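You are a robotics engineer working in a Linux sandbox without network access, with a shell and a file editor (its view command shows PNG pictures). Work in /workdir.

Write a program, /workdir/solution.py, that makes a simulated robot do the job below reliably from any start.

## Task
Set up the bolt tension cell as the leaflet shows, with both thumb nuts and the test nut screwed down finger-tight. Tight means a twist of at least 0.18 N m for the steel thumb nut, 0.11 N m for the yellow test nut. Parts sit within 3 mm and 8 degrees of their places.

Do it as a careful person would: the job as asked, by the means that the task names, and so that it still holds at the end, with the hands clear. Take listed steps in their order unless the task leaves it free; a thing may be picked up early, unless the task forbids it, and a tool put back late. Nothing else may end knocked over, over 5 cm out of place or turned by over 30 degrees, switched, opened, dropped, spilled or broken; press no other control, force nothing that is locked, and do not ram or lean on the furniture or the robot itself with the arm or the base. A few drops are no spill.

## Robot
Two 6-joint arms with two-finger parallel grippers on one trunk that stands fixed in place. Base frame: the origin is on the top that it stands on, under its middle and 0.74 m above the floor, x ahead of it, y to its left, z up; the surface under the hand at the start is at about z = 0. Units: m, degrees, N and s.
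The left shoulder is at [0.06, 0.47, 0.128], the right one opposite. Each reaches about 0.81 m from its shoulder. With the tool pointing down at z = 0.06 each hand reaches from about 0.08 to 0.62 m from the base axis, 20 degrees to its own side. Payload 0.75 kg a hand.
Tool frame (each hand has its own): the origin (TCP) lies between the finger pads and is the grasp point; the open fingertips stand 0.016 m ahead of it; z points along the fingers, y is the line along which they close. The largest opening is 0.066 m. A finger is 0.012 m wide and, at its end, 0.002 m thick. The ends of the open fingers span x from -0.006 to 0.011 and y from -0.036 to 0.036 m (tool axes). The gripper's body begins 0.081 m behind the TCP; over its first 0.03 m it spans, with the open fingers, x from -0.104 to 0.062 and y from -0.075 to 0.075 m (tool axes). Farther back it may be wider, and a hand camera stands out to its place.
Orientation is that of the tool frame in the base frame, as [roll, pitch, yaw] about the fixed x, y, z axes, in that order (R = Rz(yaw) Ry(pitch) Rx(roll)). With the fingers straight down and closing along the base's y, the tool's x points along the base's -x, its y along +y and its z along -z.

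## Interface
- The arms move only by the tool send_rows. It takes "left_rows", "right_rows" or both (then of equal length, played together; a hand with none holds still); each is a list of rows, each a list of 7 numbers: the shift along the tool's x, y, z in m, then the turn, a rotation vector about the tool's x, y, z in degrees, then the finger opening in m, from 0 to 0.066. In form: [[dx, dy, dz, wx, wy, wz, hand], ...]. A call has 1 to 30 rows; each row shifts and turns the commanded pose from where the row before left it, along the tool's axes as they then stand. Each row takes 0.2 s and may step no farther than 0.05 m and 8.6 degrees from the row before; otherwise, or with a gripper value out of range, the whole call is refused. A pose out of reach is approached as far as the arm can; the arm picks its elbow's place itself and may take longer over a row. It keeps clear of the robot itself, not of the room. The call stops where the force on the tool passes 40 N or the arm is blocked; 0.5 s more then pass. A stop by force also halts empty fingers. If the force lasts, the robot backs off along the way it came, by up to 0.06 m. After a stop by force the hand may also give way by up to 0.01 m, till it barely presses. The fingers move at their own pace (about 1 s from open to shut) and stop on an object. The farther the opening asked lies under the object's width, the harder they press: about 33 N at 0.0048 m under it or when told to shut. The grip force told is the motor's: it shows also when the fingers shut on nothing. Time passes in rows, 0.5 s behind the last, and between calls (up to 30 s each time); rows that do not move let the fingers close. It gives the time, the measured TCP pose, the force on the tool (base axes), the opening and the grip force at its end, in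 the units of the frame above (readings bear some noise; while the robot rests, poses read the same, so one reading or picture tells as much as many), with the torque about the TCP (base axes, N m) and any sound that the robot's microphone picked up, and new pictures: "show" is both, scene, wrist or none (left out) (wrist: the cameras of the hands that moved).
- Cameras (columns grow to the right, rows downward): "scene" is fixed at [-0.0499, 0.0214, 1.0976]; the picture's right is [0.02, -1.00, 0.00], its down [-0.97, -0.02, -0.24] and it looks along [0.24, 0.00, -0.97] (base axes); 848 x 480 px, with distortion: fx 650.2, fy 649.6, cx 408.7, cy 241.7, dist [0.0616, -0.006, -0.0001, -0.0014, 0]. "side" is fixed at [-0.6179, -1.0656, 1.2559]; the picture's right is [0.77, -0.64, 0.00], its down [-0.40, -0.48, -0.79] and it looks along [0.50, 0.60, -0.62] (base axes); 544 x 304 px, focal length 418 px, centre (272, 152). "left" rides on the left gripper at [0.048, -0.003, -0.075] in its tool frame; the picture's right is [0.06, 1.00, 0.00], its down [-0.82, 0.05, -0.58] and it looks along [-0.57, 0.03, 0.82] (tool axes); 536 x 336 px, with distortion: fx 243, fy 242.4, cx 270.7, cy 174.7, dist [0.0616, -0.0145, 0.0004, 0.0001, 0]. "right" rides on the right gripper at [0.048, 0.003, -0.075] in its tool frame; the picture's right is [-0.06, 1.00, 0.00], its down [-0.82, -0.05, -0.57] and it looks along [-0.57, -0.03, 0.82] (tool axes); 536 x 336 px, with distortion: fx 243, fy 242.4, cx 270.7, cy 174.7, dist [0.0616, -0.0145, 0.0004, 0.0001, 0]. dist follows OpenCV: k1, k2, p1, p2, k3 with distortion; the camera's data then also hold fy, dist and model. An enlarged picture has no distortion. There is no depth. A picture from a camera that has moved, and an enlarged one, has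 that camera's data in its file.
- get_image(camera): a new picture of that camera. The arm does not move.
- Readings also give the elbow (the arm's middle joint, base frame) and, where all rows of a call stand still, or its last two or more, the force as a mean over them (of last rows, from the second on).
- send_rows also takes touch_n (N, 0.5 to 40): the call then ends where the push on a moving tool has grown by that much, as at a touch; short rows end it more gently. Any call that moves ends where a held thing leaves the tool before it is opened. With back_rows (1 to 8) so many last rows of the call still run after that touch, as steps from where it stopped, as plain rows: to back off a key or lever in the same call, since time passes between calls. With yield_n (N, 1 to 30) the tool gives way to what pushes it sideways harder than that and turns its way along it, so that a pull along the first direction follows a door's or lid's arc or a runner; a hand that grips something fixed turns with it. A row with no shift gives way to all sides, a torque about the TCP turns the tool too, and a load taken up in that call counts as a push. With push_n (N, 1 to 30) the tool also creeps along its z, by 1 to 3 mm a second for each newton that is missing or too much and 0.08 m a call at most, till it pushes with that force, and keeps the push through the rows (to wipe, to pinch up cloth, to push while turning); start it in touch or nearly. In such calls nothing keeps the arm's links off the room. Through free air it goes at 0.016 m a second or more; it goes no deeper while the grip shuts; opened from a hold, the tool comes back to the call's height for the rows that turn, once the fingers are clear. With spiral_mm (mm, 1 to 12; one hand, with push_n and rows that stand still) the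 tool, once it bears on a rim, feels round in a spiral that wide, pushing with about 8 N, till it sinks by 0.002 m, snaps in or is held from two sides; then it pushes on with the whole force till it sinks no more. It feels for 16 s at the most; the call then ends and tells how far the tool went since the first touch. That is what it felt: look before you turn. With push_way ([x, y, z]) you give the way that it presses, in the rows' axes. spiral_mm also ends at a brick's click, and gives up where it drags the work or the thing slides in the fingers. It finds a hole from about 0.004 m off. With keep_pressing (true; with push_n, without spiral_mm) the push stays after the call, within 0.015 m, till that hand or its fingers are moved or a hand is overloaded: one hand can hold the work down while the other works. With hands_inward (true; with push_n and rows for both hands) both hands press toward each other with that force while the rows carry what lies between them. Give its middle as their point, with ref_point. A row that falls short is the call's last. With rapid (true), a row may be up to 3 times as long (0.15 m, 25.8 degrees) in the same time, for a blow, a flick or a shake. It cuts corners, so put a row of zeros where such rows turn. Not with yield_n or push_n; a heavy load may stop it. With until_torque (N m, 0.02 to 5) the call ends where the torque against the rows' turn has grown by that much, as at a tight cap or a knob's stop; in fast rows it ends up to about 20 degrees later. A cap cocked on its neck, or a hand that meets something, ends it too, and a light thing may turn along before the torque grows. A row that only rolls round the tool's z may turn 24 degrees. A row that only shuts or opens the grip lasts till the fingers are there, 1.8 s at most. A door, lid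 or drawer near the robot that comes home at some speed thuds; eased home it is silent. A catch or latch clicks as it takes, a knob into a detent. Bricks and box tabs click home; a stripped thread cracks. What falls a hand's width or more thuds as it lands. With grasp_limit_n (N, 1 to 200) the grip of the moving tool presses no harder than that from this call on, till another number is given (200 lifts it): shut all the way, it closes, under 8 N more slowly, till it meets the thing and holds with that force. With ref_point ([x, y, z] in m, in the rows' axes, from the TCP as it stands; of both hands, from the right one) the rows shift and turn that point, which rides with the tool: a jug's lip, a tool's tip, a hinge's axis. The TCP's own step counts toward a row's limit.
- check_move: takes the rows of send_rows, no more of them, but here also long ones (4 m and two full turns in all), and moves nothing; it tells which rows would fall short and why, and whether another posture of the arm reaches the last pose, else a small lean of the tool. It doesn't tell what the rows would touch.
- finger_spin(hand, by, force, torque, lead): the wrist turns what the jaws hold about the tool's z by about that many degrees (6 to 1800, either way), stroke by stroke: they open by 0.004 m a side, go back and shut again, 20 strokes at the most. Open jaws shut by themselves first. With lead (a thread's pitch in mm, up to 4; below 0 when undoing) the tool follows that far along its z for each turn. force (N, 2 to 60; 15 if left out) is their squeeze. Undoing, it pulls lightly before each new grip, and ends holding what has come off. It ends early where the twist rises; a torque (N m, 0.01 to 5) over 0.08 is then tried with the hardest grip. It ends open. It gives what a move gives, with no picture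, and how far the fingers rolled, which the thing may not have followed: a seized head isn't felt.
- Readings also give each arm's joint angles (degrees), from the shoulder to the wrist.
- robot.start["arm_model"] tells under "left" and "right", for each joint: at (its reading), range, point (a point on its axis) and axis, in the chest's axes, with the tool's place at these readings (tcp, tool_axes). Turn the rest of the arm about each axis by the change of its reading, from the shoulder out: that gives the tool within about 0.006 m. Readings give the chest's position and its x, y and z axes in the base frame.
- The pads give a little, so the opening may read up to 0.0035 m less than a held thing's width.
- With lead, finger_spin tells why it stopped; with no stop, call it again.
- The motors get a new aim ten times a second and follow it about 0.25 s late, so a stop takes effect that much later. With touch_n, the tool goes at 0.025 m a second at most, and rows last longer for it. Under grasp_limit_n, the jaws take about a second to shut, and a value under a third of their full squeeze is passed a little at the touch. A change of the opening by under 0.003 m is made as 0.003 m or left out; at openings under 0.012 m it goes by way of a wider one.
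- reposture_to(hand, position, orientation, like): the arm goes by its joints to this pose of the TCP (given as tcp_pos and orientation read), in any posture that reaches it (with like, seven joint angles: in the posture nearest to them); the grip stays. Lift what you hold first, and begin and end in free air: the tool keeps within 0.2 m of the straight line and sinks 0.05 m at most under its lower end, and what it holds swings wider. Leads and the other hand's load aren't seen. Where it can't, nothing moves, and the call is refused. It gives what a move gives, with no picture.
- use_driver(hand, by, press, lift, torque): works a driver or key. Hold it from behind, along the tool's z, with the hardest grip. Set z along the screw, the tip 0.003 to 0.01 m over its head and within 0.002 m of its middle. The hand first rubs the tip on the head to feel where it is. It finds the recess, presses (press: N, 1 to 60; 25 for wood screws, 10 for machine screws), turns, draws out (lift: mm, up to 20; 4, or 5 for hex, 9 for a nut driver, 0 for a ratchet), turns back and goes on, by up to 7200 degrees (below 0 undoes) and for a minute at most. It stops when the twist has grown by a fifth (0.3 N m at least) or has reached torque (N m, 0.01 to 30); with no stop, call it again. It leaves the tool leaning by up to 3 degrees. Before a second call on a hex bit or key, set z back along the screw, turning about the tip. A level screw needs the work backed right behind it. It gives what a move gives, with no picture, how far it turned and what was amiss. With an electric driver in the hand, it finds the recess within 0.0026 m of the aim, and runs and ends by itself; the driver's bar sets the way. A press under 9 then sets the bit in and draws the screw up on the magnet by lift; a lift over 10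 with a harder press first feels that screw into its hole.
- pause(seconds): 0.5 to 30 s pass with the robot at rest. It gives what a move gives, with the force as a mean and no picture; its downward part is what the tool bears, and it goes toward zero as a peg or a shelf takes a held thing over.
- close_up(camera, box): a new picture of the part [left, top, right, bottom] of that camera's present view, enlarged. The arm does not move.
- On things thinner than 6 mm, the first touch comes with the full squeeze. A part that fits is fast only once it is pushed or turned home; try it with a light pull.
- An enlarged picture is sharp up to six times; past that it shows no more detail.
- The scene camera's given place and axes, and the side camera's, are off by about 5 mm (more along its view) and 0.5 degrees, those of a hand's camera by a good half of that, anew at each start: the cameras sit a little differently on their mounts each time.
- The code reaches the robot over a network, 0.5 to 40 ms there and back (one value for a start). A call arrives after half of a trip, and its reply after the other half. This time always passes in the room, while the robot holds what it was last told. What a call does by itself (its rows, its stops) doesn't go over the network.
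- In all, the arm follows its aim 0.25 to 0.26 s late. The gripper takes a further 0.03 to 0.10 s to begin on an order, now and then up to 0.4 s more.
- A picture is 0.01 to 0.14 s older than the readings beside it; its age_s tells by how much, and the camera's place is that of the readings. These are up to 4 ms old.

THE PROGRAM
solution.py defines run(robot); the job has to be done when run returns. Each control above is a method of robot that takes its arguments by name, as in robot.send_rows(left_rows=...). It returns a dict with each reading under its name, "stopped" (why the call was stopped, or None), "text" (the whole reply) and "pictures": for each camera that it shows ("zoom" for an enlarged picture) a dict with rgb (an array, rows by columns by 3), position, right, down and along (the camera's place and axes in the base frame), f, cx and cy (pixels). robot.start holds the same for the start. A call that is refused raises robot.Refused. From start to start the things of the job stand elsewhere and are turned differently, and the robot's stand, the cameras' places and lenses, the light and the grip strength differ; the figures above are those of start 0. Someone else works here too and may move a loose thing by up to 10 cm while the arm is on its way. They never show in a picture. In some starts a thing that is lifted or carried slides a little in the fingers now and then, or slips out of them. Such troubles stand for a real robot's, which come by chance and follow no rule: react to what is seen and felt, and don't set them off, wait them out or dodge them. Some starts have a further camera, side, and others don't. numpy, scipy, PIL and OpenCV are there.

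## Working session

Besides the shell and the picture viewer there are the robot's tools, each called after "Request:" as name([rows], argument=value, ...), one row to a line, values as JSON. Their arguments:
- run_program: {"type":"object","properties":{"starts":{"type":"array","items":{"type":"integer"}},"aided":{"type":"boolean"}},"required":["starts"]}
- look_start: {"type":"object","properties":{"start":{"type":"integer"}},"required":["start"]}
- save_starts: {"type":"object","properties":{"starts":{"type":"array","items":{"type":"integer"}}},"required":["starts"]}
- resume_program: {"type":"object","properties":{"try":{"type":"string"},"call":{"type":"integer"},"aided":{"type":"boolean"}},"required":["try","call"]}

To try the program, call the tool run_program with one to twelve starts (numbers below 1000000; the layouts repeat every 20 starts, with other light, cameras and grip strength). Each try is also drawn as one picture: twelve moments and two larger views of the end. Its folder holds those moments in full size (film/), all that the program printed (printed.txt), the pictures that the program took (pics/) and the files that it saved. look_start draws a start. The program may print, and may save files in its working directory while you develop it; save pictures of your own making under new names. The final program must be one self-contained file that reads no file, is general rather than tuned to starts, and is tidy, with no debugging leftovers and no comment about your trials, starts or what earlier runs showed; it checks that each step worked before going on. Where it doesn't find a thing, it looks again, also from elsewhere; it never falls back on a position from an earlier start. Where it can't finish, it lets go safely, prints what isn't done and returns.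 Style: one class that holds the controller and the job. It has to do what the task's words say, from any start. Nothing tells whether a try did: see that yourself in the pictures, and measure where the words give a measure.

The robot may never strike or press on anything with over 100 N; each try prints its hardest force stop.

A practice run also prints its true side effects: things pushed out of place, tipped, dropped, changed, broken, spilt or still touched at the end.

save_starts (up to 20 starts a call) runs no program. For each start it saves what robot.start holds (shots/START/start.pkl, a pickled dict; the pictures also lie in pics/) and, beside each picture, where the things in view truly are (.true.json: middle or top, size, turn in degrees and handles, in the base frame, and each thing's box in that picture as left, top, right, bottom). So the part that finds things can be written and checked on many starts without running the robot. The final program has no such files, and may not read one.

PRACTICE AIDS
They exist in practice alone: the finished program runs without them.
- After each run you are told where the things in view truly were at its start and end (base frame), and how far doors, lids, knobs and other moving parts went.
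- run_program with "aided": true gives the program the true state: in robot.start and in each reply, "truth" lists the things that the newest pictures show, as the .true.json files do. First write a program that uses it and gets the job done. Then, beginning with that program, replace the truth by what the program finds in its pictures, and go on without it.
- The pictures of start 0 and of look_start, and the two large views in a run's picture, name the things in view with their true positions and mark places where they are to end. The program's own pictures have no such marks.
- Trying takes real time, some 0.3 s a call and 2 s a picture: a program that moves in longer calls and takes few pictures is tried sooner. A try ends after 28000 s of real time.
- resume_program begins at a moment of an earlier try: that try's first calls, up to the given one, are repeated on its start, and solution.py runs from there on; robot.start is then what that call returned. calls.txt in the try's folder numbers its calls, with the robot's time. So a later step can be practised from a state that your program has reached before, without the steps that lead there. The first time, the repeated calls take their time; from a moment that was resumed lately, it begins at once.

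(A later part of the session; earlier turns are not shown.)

View /workdir/tmp/a.png

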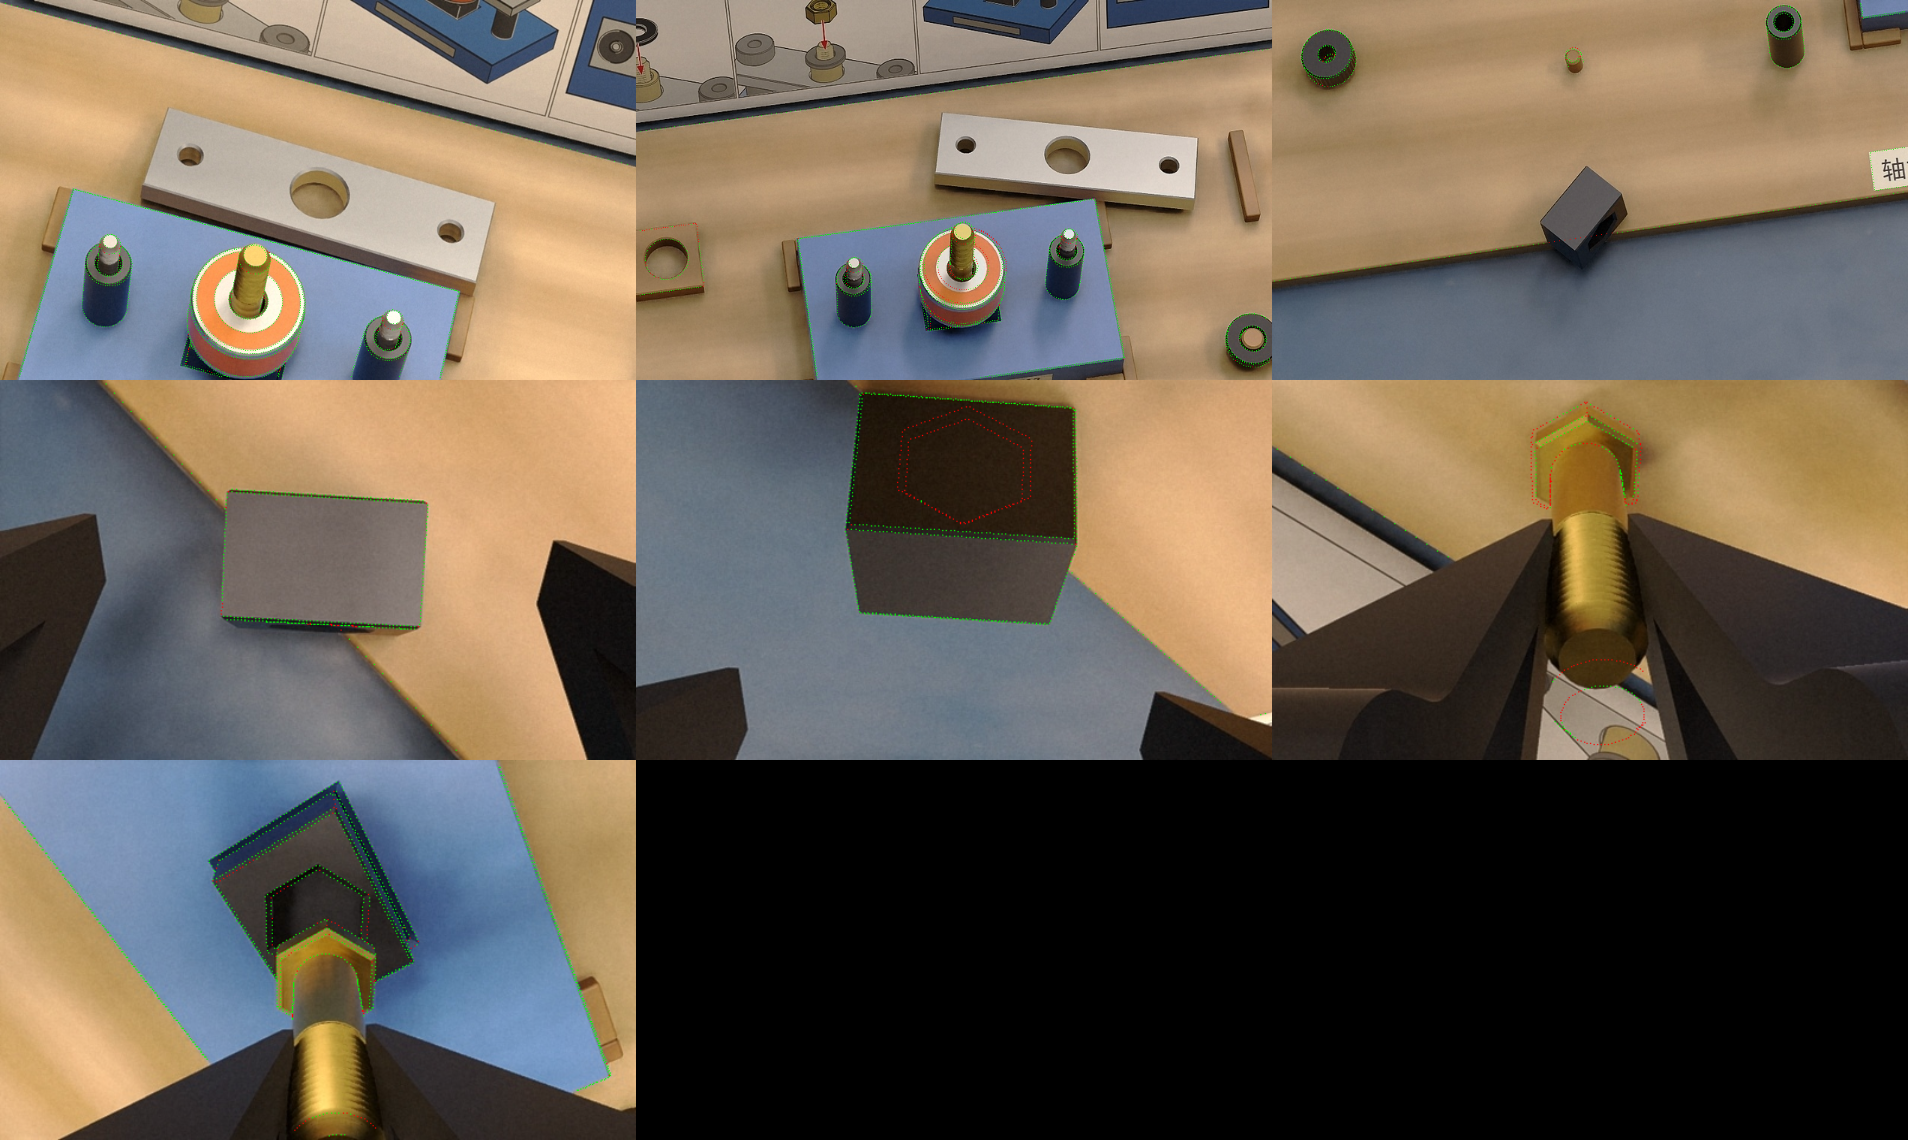

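```bash
cd /workdir; wc -l src/*; ls runs | tail -30
```

```text
      0 src/__pycache__
    383 src/core.py
    182 src/finder.py
      6 src/head.txt
    968 src/job.py
    165 src/robot_model.py
    126 src/shapes.py
   1830 total
020_start69
020_start70
020_start71
020_start73
020_start78
020_start79
021_start80
021_start81
021_start82
021_start83
021_start84
021_start87
021_start88
021_start89
021_start95
021_start96
022_start101
022_start109
022_start118
022_start119
023_start120
023_start121
023_start123
023_start124
023_start125
023_start128
023_start129
023_start131
023_start132
023_start135wc: src/__pycache__: Is a directory
```

```bash
cd /workdir; sed -n 1,420p src/job.py
```

```text
from core import *
from shapes import *
from robot_model import *
from finder import *

# ------------------------------------------------------------------ the job

HOVER = 3.5
GRIP_POINT = np.array([0, 0, 11.0])
ROLL_BACK, ROLL_ON = -160, 140
SEEN, CLEARLY_SEEN = 0.4, 0.58
LAST_RESORT = 25
SEATING_TORQUE, SPARE_TORQUE = 0.08, 0.1


class Trouble(Exception):
    """A step did not go as planned."""


class TensionCellJob:
    """Drives both arms, keeps track of the parts and builds the cell."""

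    def __init__(self, robot):
        self.robot = robot
        self.arms = {side: Record(side=side, opening=WIDEST, lag=np.zeros((2, 6)), mount=None, held=None, grip=None,
                                  errors=np.zeros(len(ERROR_SIZES)), doubt=np.diag(ERROR_SIZES ** 2),
                                  seen_at=None, parked=False) for side in SHOULDERS}
        self.note(robot.start)
        for side, arm in self.arms.items():
            arm.command = arm.reading
            arm.given_mount = inverse(arm.reading) @ make_view(robot.start['pictures'][side]).T
        self.board = self.base = self.leaflet = self.overview = None
        self.stand = body_of(STAND, np.eye(4))
        self.furniture = [body_of(TABLE, np.eye(4)), self.stand]
        self.steps = leaflet_steps()
        self.parts, self.not_there, self.crowded = [], [], {}
        self.setbacks, self.chance = 0, np.random.default_rng(0)

    def say(self, *words):
        pass

    # -------------------------------------------------------------- moving

    def note(self, reply):
        for side, arm in self.arms.items():
            R = Rotation.from_euler('xyz', reply[side + '_orientation'], degrees=True).as_matrix()
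            arm.reading = frame(R, 1000 * np.array(reply[side + '_tcp_pos']))
            arm.q, arm.posture = joints_for(side, arm.reading), list(reply[side + '_joint angles'])
            arm.width = 1000 * reply[side + '_grip_width']
            arm.twist = -np.dot(reply[side + '_moment'], R[:, 2])
        return reply

    def true_pose(self, arm, reading=None):
        """Where the tool really is, by what the hand camera has taught about this arm."""
        reading = arm.reading if reading is None else reading
        return nudge(error_terms(arm.side, joints_for(arm.side, reading)) @ arm.errors, reading[:3, 3]) @ reading

    def reading_for(self, arm, pose):
        reading = pose
        for _ in range(4):
            reading = nudge(difference(pose, self.true_pose(arm, reading)), reading[:3, 3]) @ reading
        return reading

    def reachable(self, arm, pose):
        return self.true_pose(arm, within_reach(arm.side, self.reading_for(arm, pose)))

    def rows_to(self, arm, *commands):
        """Rows through these commanded poses, rounded as the robot rounds them."""
        rows = []
        for goal in commands:
            start, step = arm.command, difference(goal, arm.command)
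            n = int(max(np.linalg.norm(step[:3]) / 45, np.linalg.norm(step[3:]) / (8 * DEG))) + 1
            for k in range(n):
                row = inverse(arm.command) @ blend(start, goal, (k + 1) / n)
                rows.append(self.row(arm, row[:3, 3], turn_vector(row[:3, :3]) / DEG))
        return rows

    def rows_rolling(self, arm, degrees, pace):
        n = int(abs(degrees) / pace) + 1
        return [self.row(arm, np.zeros(3), Z * degrees / n) for _ in range(n)]

    def row(self, arm, move, twist):
        move, twist = np.round(move, 1), np.round(twist, 2)
        arm.command = arm.command @ frame(turn(twist * DEG), move)
        return [*(move / 1000).tolist(), *twist.tolist(), arm.opening / 1000]

    def play(self, arm, rows, **options):
        """Returns whether the torque that was asked for ended the rows; raises at any other stop."""
        for first in range(0, len(rows), 30):
            reply = self.note(self.robot.send_rows(**{arm.side + '_rows': rows[first:first + 30]}, **options))
            if reply['stopped'] or 'commanded pose is now' in reply['text']:
                if 'left the tool' in reply['text']:
                    self.lose(arm)
                self.anchor(arm)
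                if 'torque grew' in reply['text']:
                    return True
                raise Trouble(f"the {arm.side} arm stopped: {reply['stopped']}")
        return False

    def send(self, arm, commands):
        self.play(arm, self.rows_to(arm, *commands))

    def anchor(self, arm):
        """Sets the command outright to one that holds the arm where it is."""
        arm.command = self.lead(arm, arm.q, 0)
        angles = Rotation.from_matrix(arm.command[:3, :3]).as_euler('xyz', degrees=True)
        self.note(self.robot.reposture_to(hand=arm.side, position=(arm.command[:3, 3] / 1000).tolist(),
                                          orientation=angles.tolist(), like=arm.posture))

    def lead(self, arm, q, way):
        """The command that brings the joints to q when they turn this way (-1, 1, or 0 to hold)."""
        lag = joint_lag(arm.side, q, arm.held.kind.mass if arm.held else 0) + arm.lag
        return chain(arm.side, q + lag.mean(0) + way * (lag[1] - lag[0]) / 2)[0]

    def learn_lag(self, arm, q, way):
        short = np.clip(q - arm.q, -0.6 * DEG, 0.6 * DEG) * (np.abs(way) > 0.9)
        arm.lag = 0.95 * arm.lag + short * np.where([way < 0, way > 0], 0.35, 0.2)

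    def follow(self, arm, goals, speed):
        """Goes through true poses in straight lines at about `speed` mm a row."""
        start, q, commands = arm.reading, arm.q, []
        for goal in goals:
            end = self.reading_for(arm, goal)
            q0, q1 = q, joints_for(arm.side, end)
            if joint_room(q1) < min(joint_room(q0), 0) - 4:
                raise Trouble(f"a pose is out of the {arm.side} arm's reach")
            n = int(max(np.linalg.norm(difference(end, start)[:3]), 4 * np.abs(q1 - q0).max() / DEG) / speed) + 1
            shares = np.arange(1, n + 1) / n
            for share in shares if n < 3 else np.r_[0.3 / n, shares[:-1], 1 - 0.4 / n, 1 - 0.1 / n, 1]:
                last, q = q, joints_for(arm.side, between(arm.side, start, end, share))
                way = np.where(np.abs(q1 - q0) > 0.12 * DEG, np.sign(q - last), 0)
                commands.append(self.lead(arm, q, way))
            start = end
        self.send(arm, commands + commands[-1:])
        return q, way

    def creep(self, arm, goal, spot, within, tries, yaw_lever, height_share=0.25):
        """Brings a spot of the tool's frame to its goal. Any joint that turns scatters a little,
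        so each correction uses only those that are worth it. Returns the weighted miss in mm."""
        weights = np.array([1, 1, height_share, 20, 20, yaw_lever])
        for attempt in range(tries + 1):
            now = self.true_pose(arm) @ frame(p=spot)
            miss = difference(goal @ frame(p=spot), now) * weights
            self.say('   creep', miss / weights * [1, 1, 1, 57.3, 57.3, 57.3], round(np.linalg.norm(miss), 2))
            if np.linalg.norm(miss) < within or attempt == tries:
                break
            _, points, axes = chain(arm.side, arm.q)
            J = np.array([np.r_[np.cross(a, now[:3, 3] - p), a] * weights for p, a in zip(points, axes)]).T
            scatter = (J ** 2).sum(0) * JOINT_SCATTER ** 2
            steps = [np.linalg.lstsq(J * used, miss, rcond=1e-6)[0] * used for used in JOINT_CHOICES]
            step = min(steps, key=lambda s: ((J @ s - miss) ** 2).sum() + scatter @ (s != 0))
            q, way = arm.q + step, np.sign(step)
            n = 2 + int(np.linalg.norm(miss / weights) / 2)
            self.send(arm, [self.lead(arm, q - step * k / n, way) for k in range(n - 1, -1, -1)])
            self.learn_lag(arm, q, way)
        return np.linalg.norm(miss)

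    def swung(self, arm, pose, height):
        """The pose that a turn of the shoulder alone makes of this one, so much higher."""
        _, points, axes = chain(arm.side, joints_for(arm.side, pose))
        angle = height / np.cross(axes[1], pose[:3, 3] - points[1])[2]
        return nudge(np.r_[0, 0, 0, axes[1] * angle], points[1]) @ pose

    def dip(self, arm, depth):
        """Lowers the tool by the shoulder alone, which keeps its aim best."""
        step = np.eye(6)[1] * (joints_for(arm.side, self.swung(arm, arm.reading, -depth)) - arm.q)
        n = 2 + int(depth / 1.2)
        self.send(arm, [self.lead(arm, arm.q + step * k / n, np.sign(step)) for k in range(n + 1)])

    def set_fingers(self, arm, opening):
        arm.opening = float(np.clip(opening, 0, WIDEST))
        self.send(arm, [arm.command] * 2)

    def relax(self, arm):
        self.send(arm, [self.lead(arm, arm.q, 0)] * 2)

    def obstacles(self, *skip):
        return [b for b in self.furniture + self.parts if all(b is not s for s in skip)]

    def clearance(self, points, *skip):
        return min(gap(b, points).min() for b in self.obstacles(*skip))

    def travel(self, arm, goal, speed=22):
        """Rises as far as the things on the way demand, crosses over and sinks to the goal."""
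        for other in self.arms.values():
            if other is not arm and not other.parked:
                self.park(other)
        arm.parked = False
        self.cross(arm, goal, speed)

    def rise(self, arm, height):
        self.follow(arm, [self.reachable(arm, raised(self.true_pose(arm), height))], 6)

    def cross(self, arm, goal, speed):
        """Passes in front of the robot's stand and over all else, and keeps above the tallest loose part
        all the way, since any of them may have been moved."""
        start = self.true_pose(arm)
        arm.lag *= 0.5
        points = hand_points(max(arm.width, arm.opening))
        if arm.held:
            points = np.vstack([points, apply(arm.grip, arm.held.kind.hull)])
        q0, q1 = joints_for(arm.side, [start, goal])
        n = 3 + int(max(np.linalg.norm((goal - start)[:2, 3]) / 12, np.abs(q1 - q0).max() / DEG / 8))
        poses = np.array([between(arm.side, start, goal, share) for share in np.linspace(0, 1, n)])
        obstacles = self.obstacles(arm.held, self.stand)
        if np.linalg.norm((goal - start)[:2, 3]) > 40:
            tops = [apply(p.T, p.kind.hull)[:, 2].max() for p in self.parts if not p.fitted and p is not arm.held]
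            obstacles.append(body_of(TABLE, shift(z=min(max(tops, default=0), 80) - 8)))
        bends, forward = arch(np.r_[0, detours(poses, points, [self.stand], X)[1:-1], 0])
        poses[:, 0, 3] += forward
        crests, lifts = arch(detours(poses, points, obstacles, Z))
        corners = [self.reachable(arm, raised(poses[k], lifts[k])) for k in sorted(bends | crests) if lifts[k] + forward[k] > 0]
        self.follow(arm, corners + [goal], speed)
        if np.linalg.norm((self.true_pose(arm) - goal)[:3, 3]) > 15:
            raise Trouble(f'something holds the {arm.side} arm up')

    def park(self, arm):
        side = np.sign(SHOULDERS[arm.side][1])
        self.cross(arm, shift(250, side * 680, 230) @ spin(Z, side * 45) @ DOWN, 28)
        arm.parked = True

    # -------------------------------------------------------------- looking with a hand

    def hand_view(self, arm, focus=None, across=70):
        """A picture of the hand camera, whole or enlarged around a point, placed by the arm's model."""
        whole = make_view(self.robot.start['pictures'][arm.side])
        box = [0, 0, *whole.size.tolist()]
        if focus is not None:
            whole.T = self.true_pose(arm) @ arm.mount
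            box = crop_box(whole, focus, across)
        view = make_view(self.robot.close_up(camera=arm.side, box=box)['pictures']['zoom'])
        if arm.mount is not None:
            view.T = arm.mount
            shadow = np.zeros(view.rgb.shape[:2], np.uint8)
            for outline in both_fingers(FINGER_SHADOW, max(arm.width - 1.5, 0)):
                cv2.fillPoly(shadow, [np.clip(project(view, outline), -3e4, 3e4).astype(np.int32)], 1)
            reach = int(2 + view.f / 150)
            view.shadow = cv2.dilate(shadow, np.ones((2 * reach + 1,) * 2))
            view.between = arm.width / 2 - 0.5
            view.hand = inverse(arm.mount)
            view.T = self.true_pose(arm) @ arm.mount
        return view

    def find_mount(self, arm):
        """Measures the camera's place on the hand from the fingers' outlines at three openings."""
        shots = []
        for opening in (WIDEST, 40, 18):
            self.set_fingers(arm, opening)
            view = self.hand_view(arm)
            view.T = arm.given_mount
            edges = [e for f in both_fingers(FINGER, arm.width) for e in zip(f, f[1:])]
            view.only = body_of(shape({'lines': edges}), np.eye(4))
            shots.append(view)
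        camera = body_of(None, arm.given_mount, spread(3, 3, 3, 0.3, 0.3, 0.3))
        fit(shots, [v.only for v in shots], camera, (10, 8, 5, 3, 2, 1.2, 0.8))
        arm.mount = camera.T
        self.say('mount', difference(camera.T, arm.given_mount) * [1, 1, 1, 57.3, 57.3, 57.3], agreement(shots, [v.only for v in shots]))
        self.set_fingers(arm, WIDEST)

    def look(self, arm, subject=None, focus=None, across=70):
        """Takes pictures, and from them the pose of what the hand holds, of the hand and of the subject."""
        views = [self.hand_view(arm)] + ([] if focus is None else [self.hand_view(arm, focus, across)])
        if arm.held:
            self.fit_held(arm, views)
        if not self.fit_hand(arm, views, subject, 0):
            self.fit_hand(arm, views, subject, np.diag(BOARD_PUSHED ** 2))
        for view in views:
            view.T = self.true_pose(arm) @ arm.mount
        if arm.held:
            arm.held.T = self.held_pose(arm)
        return views

    def fit_hand(self, arm, views, subject, more_doubt):
        """Updates the arm's errors, as a Kalman filter does; returns False if the views tell against the fit."""
        moved = 90 if arm.seen_at is None else np.linalg.norm(arm.q - arm.seen_at) / DEG
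        keep = np.r_[np.ones(len(ERROR_SIZES) - 6), [0.95 * np.exp(-moved / 25)] * 6]
        arm.errors = arm.errors * keep
        arm.doubt = arm.doubt * np.outer(keep, keep) + np.diag((1 - keep ** 2) * ERROR_SIZES ** 2)
        arm.seen_at = arm.q
        terms, before = error_terms(arm.side, arm.q), arm.doubt + more_doubt
        doubt = terms @ before @ terms.T
        guess = self.true_pose(arm)
        carried = [body_of(arm.held.shape, guess @ arm.grip)] if arm.held else []
        trials = []
        for start in self.hand_starts(arm, views[0], guess, doubt, carried):
            hand = body_of(None, start, np.linalg.cholesky(doubt), guess)
            bodies = [body_of(b.shape, b.T, b.free, b.prior) for b in self.landmarks(arm)]
            for view in views:
                view.T = start @ arm.mount
            fit(views[:1], bodies, hand, (6, 4, 2.5), carried, 5)
            trials.append((agreement(views[:1], bodies, carried)[0], len(trials), hand, bodies))
        _, _, hand, bodies = max(trials)
        for view in views:
            view.T = hand.T @ arm.mount
        carried = [body_of(arm.held.shape, hand.T @ arm.grip)] if arm.held else []
        fit(views, bodies, hand, (3, 1.8, 1.1, 0.8), carried)
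        score, count = agreement(views, bodies, carried)
        self.say('  look', arm.side, round(score, 2), count, difference(hand.T, guess) * [1, 1, 1, 57.3, 57.3, 57.3], np.sqrt(np.diag(hand.covariance)) * [1, 1, 1, 57.3, 57.3, 57.3])
        if score < 0.48:
            return count < 1000
        gain = before @ terms.T @ np.linalg.inv(doubt)
        arm.errors = arm.errors + gain @ difference(hand.T, guess)
        arm.doubt = before - 0.95 * gain @ (doubt - hand.covariance) @ gain.T
        for known, fitted in zip(self.landmarks(arm), bodies):
            if known is subject:
                known.T = fitted.T
        return True

    def landmarks(self, arm):
        return [self.board, self.base] + [p for p in self.parts if p is not arm.held]

    def hand_starts(self, arm, view, guess, doubt, carried):
        """Poses to start the fit from; a pose that is much in doubt is first searched for in the picture."""
        sizes = np.sqrt(np.diag(doubt))
        reach = 2.5 * view.f * (np.linalg.norm(sizes[:2]) / (guess[2, 3] + 60) + np.linalg.norm(sizes[3:5]))
        starts = [guess]
        for roll in (-4, 0, 4) if sizes[5] > DEG else (0,) if reach > 8 else ():
            view.T = guess @ arm.mount @ spin(Z, roll)
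            bodies = self.landmarks(arm)
            edges = [visible_edges(view, b, bodies + carried, 4) for b in bodies]
            pixels, normals = np.vstack([e.pixels for e in edges]), np.vstack([e.normals for e in edges])
            if len(pixels) > 20:
                for _, (u, v) in best_shifts(view, pixels, normals, min(reach, 45), 2.0, 2):
                    starts.append(view.T @ frame(turn(np.array([v, -u, 0]) / view.f)) @ inverse(arm.mount))
        return starts

    def fit_held(self, arm, views):
        """Measures how the part sits in the fingers, where it may have slid or swung."""
        tool = self.true_pose(arm)
        free = spread(1.5, 0.5, 1.0, 1.0, 3, 2, tool)
        part = best_fit(views, arm.held.shape, [tool @ arm.grip], free)
        if part.match < CLEARLY_SEEN:
            slides = [tool @ nudge(np.array([x, 0, z, 0, swing * DEG, 0]), GRIP_POINT) @ arm.grip
                      for x in (0, -4, 4) for z in (0, -3, 3, 6) for swing in (0, -12, 12)]
            slid = best_fit(views, arm.held.shape, slides, free)
            part = slid if slid.match > part.match + 0.1 else part
        self.say('  held', round(part.match, 2), difference(inverse(tool) @ part.T, arm.grip) * [1, 1, 1, 57.3, 57.3, 57.3])
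        if part.match < 0.3:
            raise Trouble(f'the {arm.held.kind.name} is not seen in the fingers')
        arm.grip = inverse(tool) @ part.T

    def inspect(self, arm, part, across, guesses=(), rest=None):
        """Looks at a part, which is where it was thought to be or at one of the guesses, or else is given up.
        If it is about as high as the pose `rest` and looks as if it lay like that, it is taken to."""
        views = self.look(arm, part, part.T[:3, 3], across)
        others = [b for b in self.landmarks(arm) if b is not part]
        found = best_fit(views, part.shape, [part.T, *guesses], part.free, others)
        self.say('  inspect', part.kind.name, round(found.match, 2), difference(found.T, part.T) * [1, 1, 1, 57.3, 57.3, 57.3])
        if found.match < SEEN:
            self.give_up(part, 'is not where it was expected')
        if rest is not None and abs(found.T[2, 3] - rest[2, 3]) < 2.2:
            resting = best_fit(views, part.shape, [rest], spread(1, 1, 0.05, 0.1, 0.1, 3), others)
            self.say('  resting', round(resting.match, 2), difference(resting.T, found.T) * [1, 1, 1, 57.3, 57.3, 57.3])
            if resting.match > found.match - 0.05:
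                part.T = part.prior = found.T = resting.T
        if np.linalg.norm(difference(found.T, part.T) * [1, 1, 1, 10, 10, 10]) > 2:
            part.T = part.prior = found.T

    def calibrate(self, arm):
        """Learns the arm's errors from views of the board in different postures."""
        side = np.sign(SHOULDERS[arm.side][1])
        y = self.base.T[1, 3]
        for k, (x, out, z, yaw, pitch) in enumerate(((300, 110, 170, 0, 0), (300, 110, 170, -60, 0), (300, 230, 150, 50, 0),
                                                    (370, 290, 130, -40, -20), (230, 280, 130, -90, 15), (300, 90, 150, -60, -20))):
            self.travel(arm, shift(x, side * max(side * y + out, 60), z) @ spin(Z, side * yaw) @ spin(Y, pitch) @ DOWN)
            if k == 0:
                self.find_mount(arm)
            self.look(arm)

    # -------------------------------------------------------------- looking for the parts

    def scene_view(self, focus):
        box = crop_box(self.overview, focus, 0)
        view = make_view(self.robot.close_up(camera='scene', box=box)['pictures']['zoom'])
        view.T = self.overview.T
        return view

    def find_board(self):
        """Takes an overview and fits the scene camera to the board, whose first pose fixes the map."""
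        for _ in range(3):
            view = make_view(self.robot.get_image(camera='scene')['pictures']['scene'])
            camera = body_of(None, view.T, spread(5, 5, 8, 0.5, 0.5, 0.5))
            board = body_of(shape(vars(BOARD), vars(BASE)), search_board(view), spread(30, 30, 0, 0, 0, 3))
            fit([view], [board], None, (4, 2.5))
            fit([view], [board], camera, (3, 1.8, 1.1, 0.8))
            self.say('board', board.T[:3, 3], agreement([view], [board]))
            if agreement([view], [board])[0] > SEEN:
                break
        else:
            raise Trouble('the board with the base is not seen')
        if self.board is None:
            self.board, self.base = body_of(BOARD, board.T), body_of(BASE, board.T)
            self.leaflet = body_of(LEAFLET, board.T @ LEAFLET_ON_BOARD, spread(8, 20, 0, 0, 0, 1.5))
            fit([view], [self.leaflet], None, (10, 6, 3, 1.5))
            self.furniture += [self.board, self.base, self.leaflet]
        view.T = self.board.T @ inverse(board.T) @ view.T
        self.overview = view

    def missing(self):
        """The kinds of which fewer parts are known than the cell needs."""
        kinds = {s.kind.name: s.kind for s in self.steps}.values()
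        return [k for k in kinds if sum(p.kind is k for p in self.parts) < sum(s.kind is k for s in self.steps)]

    def remember(self, part):
        part.T = part.prior = standard_pose(part.kind, part.T)
        lean = 0.3 if tilt(part.T) < 1 else 3
        part.free, part.fitted = spread(1.5, 1.5, lean / 2, lean, lean, 2), False
        self.parts.append(part)
        self.say(' found', part.kind.name, part.T[:3, 3], round(tilt(part.T)), round(getattr(part, 'match', 0), 2))

    def forget(self, part):
        self.parts = [p for p in self.parts if p is not part]

    def give_up(self, part, reason):
        self.forget(part)
        self.not_there.append(part)
        raise Trouble(f'the {part.kind.name} {reason}')

    def lose(self, arm):
        self.forget(arm.held)
```

```bash
cd /workdir; sed -n 420,720p src/job.py
```

```text
        self.forget(arm.held)
        arm.held = None

    def is_behind_robot(self, point, eye):
        sight = np.linspace(point, eye, 60)
        joints = [[*chain(arm.side, arm.q)[1], arm.reading[:3, 3]] for arm in self.arms.values() if arm.parked]
        links = np.vstack([np.linspace(points[:-1], points[1:], 12).reshape(-1, 3) for points in joints])
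        return gap(self.stand, sight).min() < 12 or np.linalg.norm(sight[:, None] - links, axis=2).min() < 55

    def search(self, whole, enlarge, tries, before=None):
        """Goes through what stands out in a view till no part is missing, first for parts that lie flat,
        then for those that lean on something. Doubtful finds come last."""
        def is_new(part):
            return (any(part.kind is k for k in self.missing())
                    and all(gap(p, part.T[:3, 3]) > 2 or p.fitted for p in self.parts))

        def unexplained(count):
            fresh = (point for point in points[:tries] if self.missing()
                     and not any(covers(p, point, eye) for p in self.parts if not p.fitted))
            return islice(fresh, count)

        eye, doubtful = whole.T[:3, 3], []
        points = [p for p in blobs(whole, self.board, self.leaflet, before) if not self.is_behind_robot(p, eye)]
        wood = warmth(whole, apply(self.board.T, np.c_[rectangle(700, 200), [BOARD_TOP] * 4])).mean()
        for leaning, count in ((False, tries), (True, 12)):
            for point in unexplained(count):
                part = recognise(enlarge(point), point, self.missing(), [self.board, self.base, *self.parts], wood, leaning)
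                self.say('   blob', point[:2], leaning, part and (part.kind.name, round(part.match, 2), round(part.score, 2), round(tilt(part.T))))
                if part is None or part.match < SEEN or hidden(self.leaflet, part.T[None, :3, 3], eye)[0]:
                    continue
                misses = sum(p.kind is part.kind and np.linalg.norm((p.T - part.T)[:3, 3]) < 12 for p in self.not_there)
                part.score /= 1 + misses
                if part.match > CLEARLY_SEEN + 0.08 * misses and is_new(part):
                    self.remember(part)
                else:
                    doubtful.append(part)
        for part in sorted(doubtful, key=lambda p: -p.score):
            if is_new(part):
                self.remember(part)

    def survey(self):
        """With the arms out of the way, checks the known loose parts from above and looks for the others."""
        for arm in self.arms.values():
            if not arm.parked:
                self.park(arm)
        before = self.overview
        self.find_board()
        for part in [p for p in self.parts if not p.fitted]:
            others = [b for b in (self.board, self.base, *self.parts) if b is not part]
            seen = best_fit([self.scene_view(part.T[:3, 3])], part.shape, [part.T], part.free, others)
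            self.say('   still', part.kind.name, round(seen.match, 2))
            if seen.match < SEEN:
                self.forget(part)
        self.search(self.overview, self.scene_view, 70, before)

    def search_cell(self, arm, step):
        """Looks whether the step's part is already somewhere between its entry and its seat."""
        views = self.look(arm, None, self.station(step, step.seat)[:3, 3], 110)
        part = best_fit(views, step.kind.shape, self.way_in(step), spread(1, 1, 1.5, 2, 2, 15), self.landmarks(arm))
        self.say('  in the cell', round(part.match, 2), part.T[:3, 3])
        if part.match > 0.5:
            part.kind = step.kind
            self.remember(part)

    def sweep(self, step):
        """Looks for the step's part with the hand cameras, on the cell and all over the board."""
        for along in (0, 150, -150, 300, -300):
            for x in (260, 360):
                spot = np.array([x, self.board.T[1, 3] + along, 190])
                arm = self.arms['left' if spot[1] > 0 else 'right']
                self.travel(arm, self.reachable(arm, frame(DOWN[:3, :3], spot)))
                whole = self.look(arm)[0]
                self.search(whole, lambda point: self.hand_view(arm, point, 130), 8)
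                if self.loose(step.kind):
                    return
        raise Trouble(f'the {step.kind.name} is not found')

    # -------------------------------------------------------------- planning

    def loose(self, kind):
        return [p for p in self.parts if p.kind is kind and not p.fitted]

    def guide(self, step):
        return next((p for p in self.parts if p.kind is step.guide and p.fitted), self.base)

    def station(self, step, height):
        """The pose of the step's part at this height on the axis that leads it in."""
        axis = self.guide(step).T @ shift(step.x)
        return frame(self.base.T[:3, :3], axis[:3, 3] + axis[:3, 2] * (height - axis[2, 3]) / axis[2, 2])

    def seat(self, step):
        return self.base.T @ shift(step.x, 0, step.seat)

    def way_in(self, step):
        turns = range(0, 60, 20) if step.kind is TEST_NUT else [0]
        return [self.station(step, z) @ spin(Z, a) for z in np.arange(step.seat, step.entry + 2, 3) for a in turns]

    def has_arrived(self, part, step, short=1.5):
        """Whether a part is on its seat, or no more than `short` above it, or a nut anywhere on its thread."""
        T = inverse(self.seat(step)) @ part.T
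        half = step.kind.step / 2
        turned = abs((np.arctan2(T[1, 0], T[0, 0]) / DEG + half) % step.kind.step - half)
        return (np.hypot(*T[:2, 3]) < 2.5 and tilt(T) < 6 and (turned < 8 or step.lead > 0)
                and -2 < T[2, 3] < (step.entry - step.seat + 0.5 if step.lead else short))

    def grasps(self, part, pitches, rises=(0, 2, 3.5), by_ends=False):
        """Tool poses in the part's frame, across it or also `by_ends`, each with the width it closes on and a cost.
        Pitched, higher and wider ones cost more, and so do those whose fingers do not close level."""
        kind, found = part.kind, []
        centred = len(pitches) == 1
        holds = [(shift(z=kind.height / 2 - kind.depth + 4.5) @ spin(Z, yaw), width) for yaw, width in kind.grips]
        holds += [(spin(X, side), kind.height) for side in (90, -90) if by_ends and kind.height < WIDEST - 12]
        for (hold, width), pitch in product(holds, pitches):
            pose = part.T @ hold @ spin(Y, pitch) @ DOWN @ shift(0 if centred else -1.5, 0, -GRIP_POINT[2])
            off_axis = 180 - tilt(pose) if by_ends else abs(pitch)
            cost = (min(off_axis, 30) / 18) ** 2 + 20 * pose[2, 1] ** 2 + 5 * (kind is TEST_NUT and width > kind.grips[0][1])
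            if pose[2, 2] < -0.5 and abs(pose[2, 1]) < (0.55 if tilt(part.T) < 45 else 0.3):
                found += [Record(T=inverse(part.T) @ raised(pose, rise), width=width, within=0.7 if centred else 1.2,
                                 cost=cost + 0.5 * rise) for rise in rises]
        return found

    def crowding(self, part, pose, width):
        """A cost that grows as the open hand nears other things; to brush them is a last resort."""
        key = (*np.round(pose[:3].ravel(), 1), width)
        if key not in self.crowded:
            points, body = apply(pose, hand_points(min(width + 12, WIDEST))), apply(pose, HAND_BODY)
            short = 0.5 - self.clearance(points, part)
            self.crowded[key] = (np.inf if short > 3 else (short > 0) * (LAST_RESORT + 10 * short)
                                 + 0.3 * max(6 - self.clearance(points + 6 * Z, part), 0) ** 2
                                 + 0.1 * max(8 - self.clearance(body, part), 0) ** 2
                                 + 0.01 * max(30 - gap(self.stand, body).min(), 0) ** 2)
        return self.crowded[key]

    def plan(self, part, goals, grasps, lift):
        """The best arm, grasp and goal such that the hand gets to both ends and `lift` above them, or None.
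        After setbacks chance has a say, so that what has failed is not simply repeated."""
        if not grasps:
            return None
        tools = np.array([g.T for g in grasps])
        picks, places = part.T @ tools, np.array(goals) @ tools[:, None]
        options = []
        for arm in self.arms.values():
            swing = np.abs(joints_for(arm.side, places)[..., 5] - joints_for(arm.side, picks)[:, None, 5])
            costs = ((self.strain(arm, picks, 45) + [g.cost for g in grasps])[:, None]
                     + self.strain(arm, places, lift) + 0.05 * swing + self.setbacks * self.chance.random((len(grasps), 1)))
            options += [(costs[i, j], arm, i, j) for i, j in zip(*np.nonzero(np.isfinite(costs)))]
        best = Record(cost=np.inf)
        for cost, arm, i, j in sorted(options, key=lambda o: o[0]):
            if cost >= best.cost:
                break
            for pose in (picks[i], places[i, j]):
                if cost < best.cost:
                    cost += self.crowding(part, pose, grasps[i].width)
            if cost < best.cost:
                best = Record(cost=cost, arm=arm, start=part.T, grasp=grasps[i], goal=goals[j])
        return best if np.isfinite(best.cost) else None

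    def strain(self, arm, poses, lift):
        """A cost that grows as poses, and those above them, near the arm's limits."""
        sample = frame(DOWN[:3, :3], poses.reshape(-1, 4, 4)[0, :3, 3])
        wrist_error = apply(self.reading_for(arm, sample), -LINKS[5]) - apply(sample, -LINKS[5])
        q = joints_for(arm.side, frame(p=wrist_error) @ np.array([poses, raised(poses, lift)]))
        room = joint_room(q).min(0)
        return np.where((room > 7) & (poses[..., 2, 2] < -0.5),
                        (np.maximum(28 - room, 0) / 12) ** 2 + 0.1 * q[0, ..., 5] ** 2, np.inf)

    def plan_fitting(self, part, step):
        if tilt(part.T) > 45:
            return None
        goals = [self.seat(step) @ spin(Z, a) for a in range(0, 360, part.kind.step)]
        grasps = self.grasps(part, (0,) if step.lead else (0, -10, 10, -20, 20))
        return self.plan(part, goals, grasps, max(step.entry - step.seat + 25, 40))

    def free_spots(self, part, near):
        """Points on the board with room for the part and the fingers, the nearest to a place first."""
        grid = np.array([(x, y, BOARD_TOP) for x in range(-360, 361, 30) for y in range(-105, 106, 30)], float)
        spots = apply(self.board.T, grid[outside(rectangle(800, 260), grid) < -part.kind.radius - 6])
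        things = [body_of(FITTINGS, self.board.T), self.base, self.leaflet] + [p for p in self.parts if p is not part]
        spots = spots[np.min([gap(b, spots + 3 * Z) for b in things], 0) > part.kind.radius + 15]
        return spots[np.argsort(np.linalg.norm(spots[:, :2] - near[:2], axis=1))]

    def moves(self, part, step, grasps, faces):
        """A few plans that put the part on one of these faces at a free spot, with the cost of going on from there.
        On its side it is laid along the board, where there is room for the hand at both its ends."""
        plans, start = [], part.T
        ways = [spin(Z, yaw) @ face for face in faces for yaw in range(0, 360, 15)]
        taking = self.plan(part, [raised(start, 20)], grasps, 20)
        for spot in self.free_spots(part, np.array([215.0, 0]))[:60] if taking else ():
            goals = [frame(p=spot) @ way for way in ways if abs(way[0, 2]) < 0.6]
            goals = [shift(z=resting_height(part.kind, T, [self.board]) + 4 - spot[2]) @ T for T in goals]
            plan = self.plan(part, goals, grasps, 40)
            if plan and tilt(plan.goal) < 45:
                part.T = raised(plan.goal, -4)
                onward = self.plan_fitting(part, step)
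                plan.cost += min(onward.cost if onward else np.inf, np.inf if tilt(start) < 8 else LAST_RESORT)
                part.T = start
            plans += [plan] if plan and np.isfinite(plan.cost) else []
            if sum(p.cost < taking.cost + 20 for p in plans) >= 5:
                break
        return plans

    def plan_move(self, part, step):
        """A move to a free spot that stands the part up, or brings it to an arm that can fit it. A part that
        is upside down goes on its side first, and one in a cramped place is first taken out as it lies."""
        kind, now, plans = part.kind, part.T, []
        if tilt(now) < 45:
            pitches, faces, turns = (0, 10, 20, 30, 40, 50), [np.eye(4)], [np.eye(4)]
        elif tilt(now) < 135:
            pitches, faces, turns = (35, 40, 45, 50, 55), [np.eye(4)], [np.eye(4)] + [spin(X, 180)] * kind.flips
        else:
            pitches, faces = (125, 130, 135, 140, 145), [face for face, _ in kind.faces if 45 < tilt(face) < 135]
            turns = [spin(Z, a) for a in range(0, 180, max(kind.step, 30))]
        for part.T in now @ np.array(turns):
            grasps = self.grasps(part, sorted({side * pitch for pitch in pitches for side in (1, -1)}))
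            plans += self.moves(part, step, [g for g in grasps if tilt(now) < 135 or np.abs(g.T[:2, 1]).max() > 0.99], faces)
        part.T = now
        if all(p.cost > LAST_RESORT for p in plans):
            any_way = self.grasps(part, range(-180, 180, 8), by_ends=True)
            plans += self.moves(part, step, any_way, [frame(levelled(kind, now)[:3, :3])])
            self.setbacks += 1
        if not plans:
            self.give_up(part, 'cannot be taken where it seems to be')
        return min(plans, key=lambda p: p.cost)

    # -------------------------------------------------------------- picking and placing

    def pick(self, arm, part, grasp):
        def over(height):
            pose = part.T @ grasp.T
            up = unit(Z - pose[:3, 1] * pose[2, 1])
            depth = (apply(part.T, part.kind.hull) @ up).max() - apply(pose, [3, 0, 16]) @ up
            return frame(p=up * (depth + height)) @ pose

        planned = part.prior = part.T
        arm.opening = min(grasp.width + 24, WIDEST)
        self.travel(arm, over(30))
        self.inspect(arm, part, 80, [part.T @ spin(X, 180)] * (not part.kind.flips and part.kind is not BOLT))
        if part.T[:3, 2] @ planned[:3, 2] < 0.9:
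            raise Trouble(f'the {part.kind.name} lies another way than it seemed')
        arm.opening = min(grasp.width + 12, WIDEST)
        self.follow(arm, [over(6)], 8)
        self.inspect(arm, part, 55)
        self.creep(arm, over(6), GRIP_POINT, 1.5, 2, 10)
        self.follow(arm, [raised(part.T @ grasp.T, 1)], 4)
        self.creep(arm, part.T @ grasp.T, GRIP_POINT, grasp.within, 5, 10, 0.7)
        self.say(' grasp miss', difference(inverse(part.T) @ self.true_pose(arm), grasp.T) * [1, 1, 1, 57.3, 57.3, 57.3])
        self.grip(arm, grasp.width)
        arm.held, arm.grip = part, inverse(self.true_pose(arm)) @ part.T
        arm.grip[1, 3] = inverse(grasp.T)[1, 3]
        self.rise(arm, 20)
        self.look(arm, None, self.held_pose(arm)[:3, 3], 55)

    def grip(self, arm, width):
        self.set_fingers(arm, 0)
        self.say(' width', arm.width, width)
        if not width - 5 < arm.width < width + 3:
            raise Trouble(f'the {arm.side} hand did not get a proper grip')

    def held_pose(self, arm):
        return self.true_pose(arm) @ arm.grip

    def line_up(self, arm, step, turned):
        """Brings the held part's lower end to just over where it first meets the cell; returns the miss."""
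        def entry():
            return self.station(step, step.entry) @ turned

        foot = np.array([0, 0, -step.kind.height / 2])
        self.travel(arm, self.reachable(arm, raised(entry(), 25) @ inverse(arm.grip)))
        self.look(arm, self.guide(step), apply(entry(), foot) + 15 * Z, 80)
        self.follow(arm, [self.swung(arm, entry() @ inverse(arm.grip), HOVER + 2.5)], 5)
        for _ in range(4):
            self.look(arm, self.guide(step), apply(entry(), foot) + 4 * Z, 60)
            aim = (arm, self.swung(arm, entry() @ inverse(arm.grip), HOVER), apply(arm.grip, foot))
            miss = self.creep(*aim, 0.9, 0, step.kind.lever)
            if miss < 0.9:
                break
            miss = self.creep(*aim, 0.6, 4, step.kind.lever)
        return miss

    def work_down(self, arm, pose, slack, pushes):
        """Lowers the held part to a pose, and where it sticks, pushes and wiggles; returns how far above it stays.
        The arm is soft, so a push is given by how many mm the command lies beyond the part."""
        def above():
            return self.held_pose(arm)[2, 3] - pose[2, 3]

        self.follow(arm, [raised(pose, -2) @ inverse(arm.grip)], 2.5)
        self.say('  pressed', difference(self.held_pose(arm), pose) * [1, 1, 1, 57.3, 57.3, 57.3], self.robot.last[arm.side + '_contact_force'])
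        for push in pushes:
            if above() > slack:
                self.follow(arm, [raised(pose, -max(push - above(), 3)) @ inverse(arm.grip)], 2.5)
                self.say('  pushed', difference(self.held_pose(arm), pose) * [1, 1, 1, 57.3, 57.3, 57.3], self.robot.last[arm.side + '_contact_force'])
            if above() > slack:
                self.wiggle(arm, 2.5)
                self.say('  wiggled', difference(self.held_pose(arm), pose) * [1, 1, 1, 57.3, 57.3, 57.3], self.robot.last[arm.side + '_contact_force'])
        return above()

    def wiggle(self, arm, size):
        middle = arm.command
        angles = np.arange(12) * 60 * DEG
        twists = [[size * np.cos(a), size * np.sin(a), 0, 0, 0, size * np.sin(1.5 * a) / 40] for a in angles]
        self.send(arm, [nudge(np.array(t), middle[:3, 3]) @ middle for t in twists] + [middle])
```

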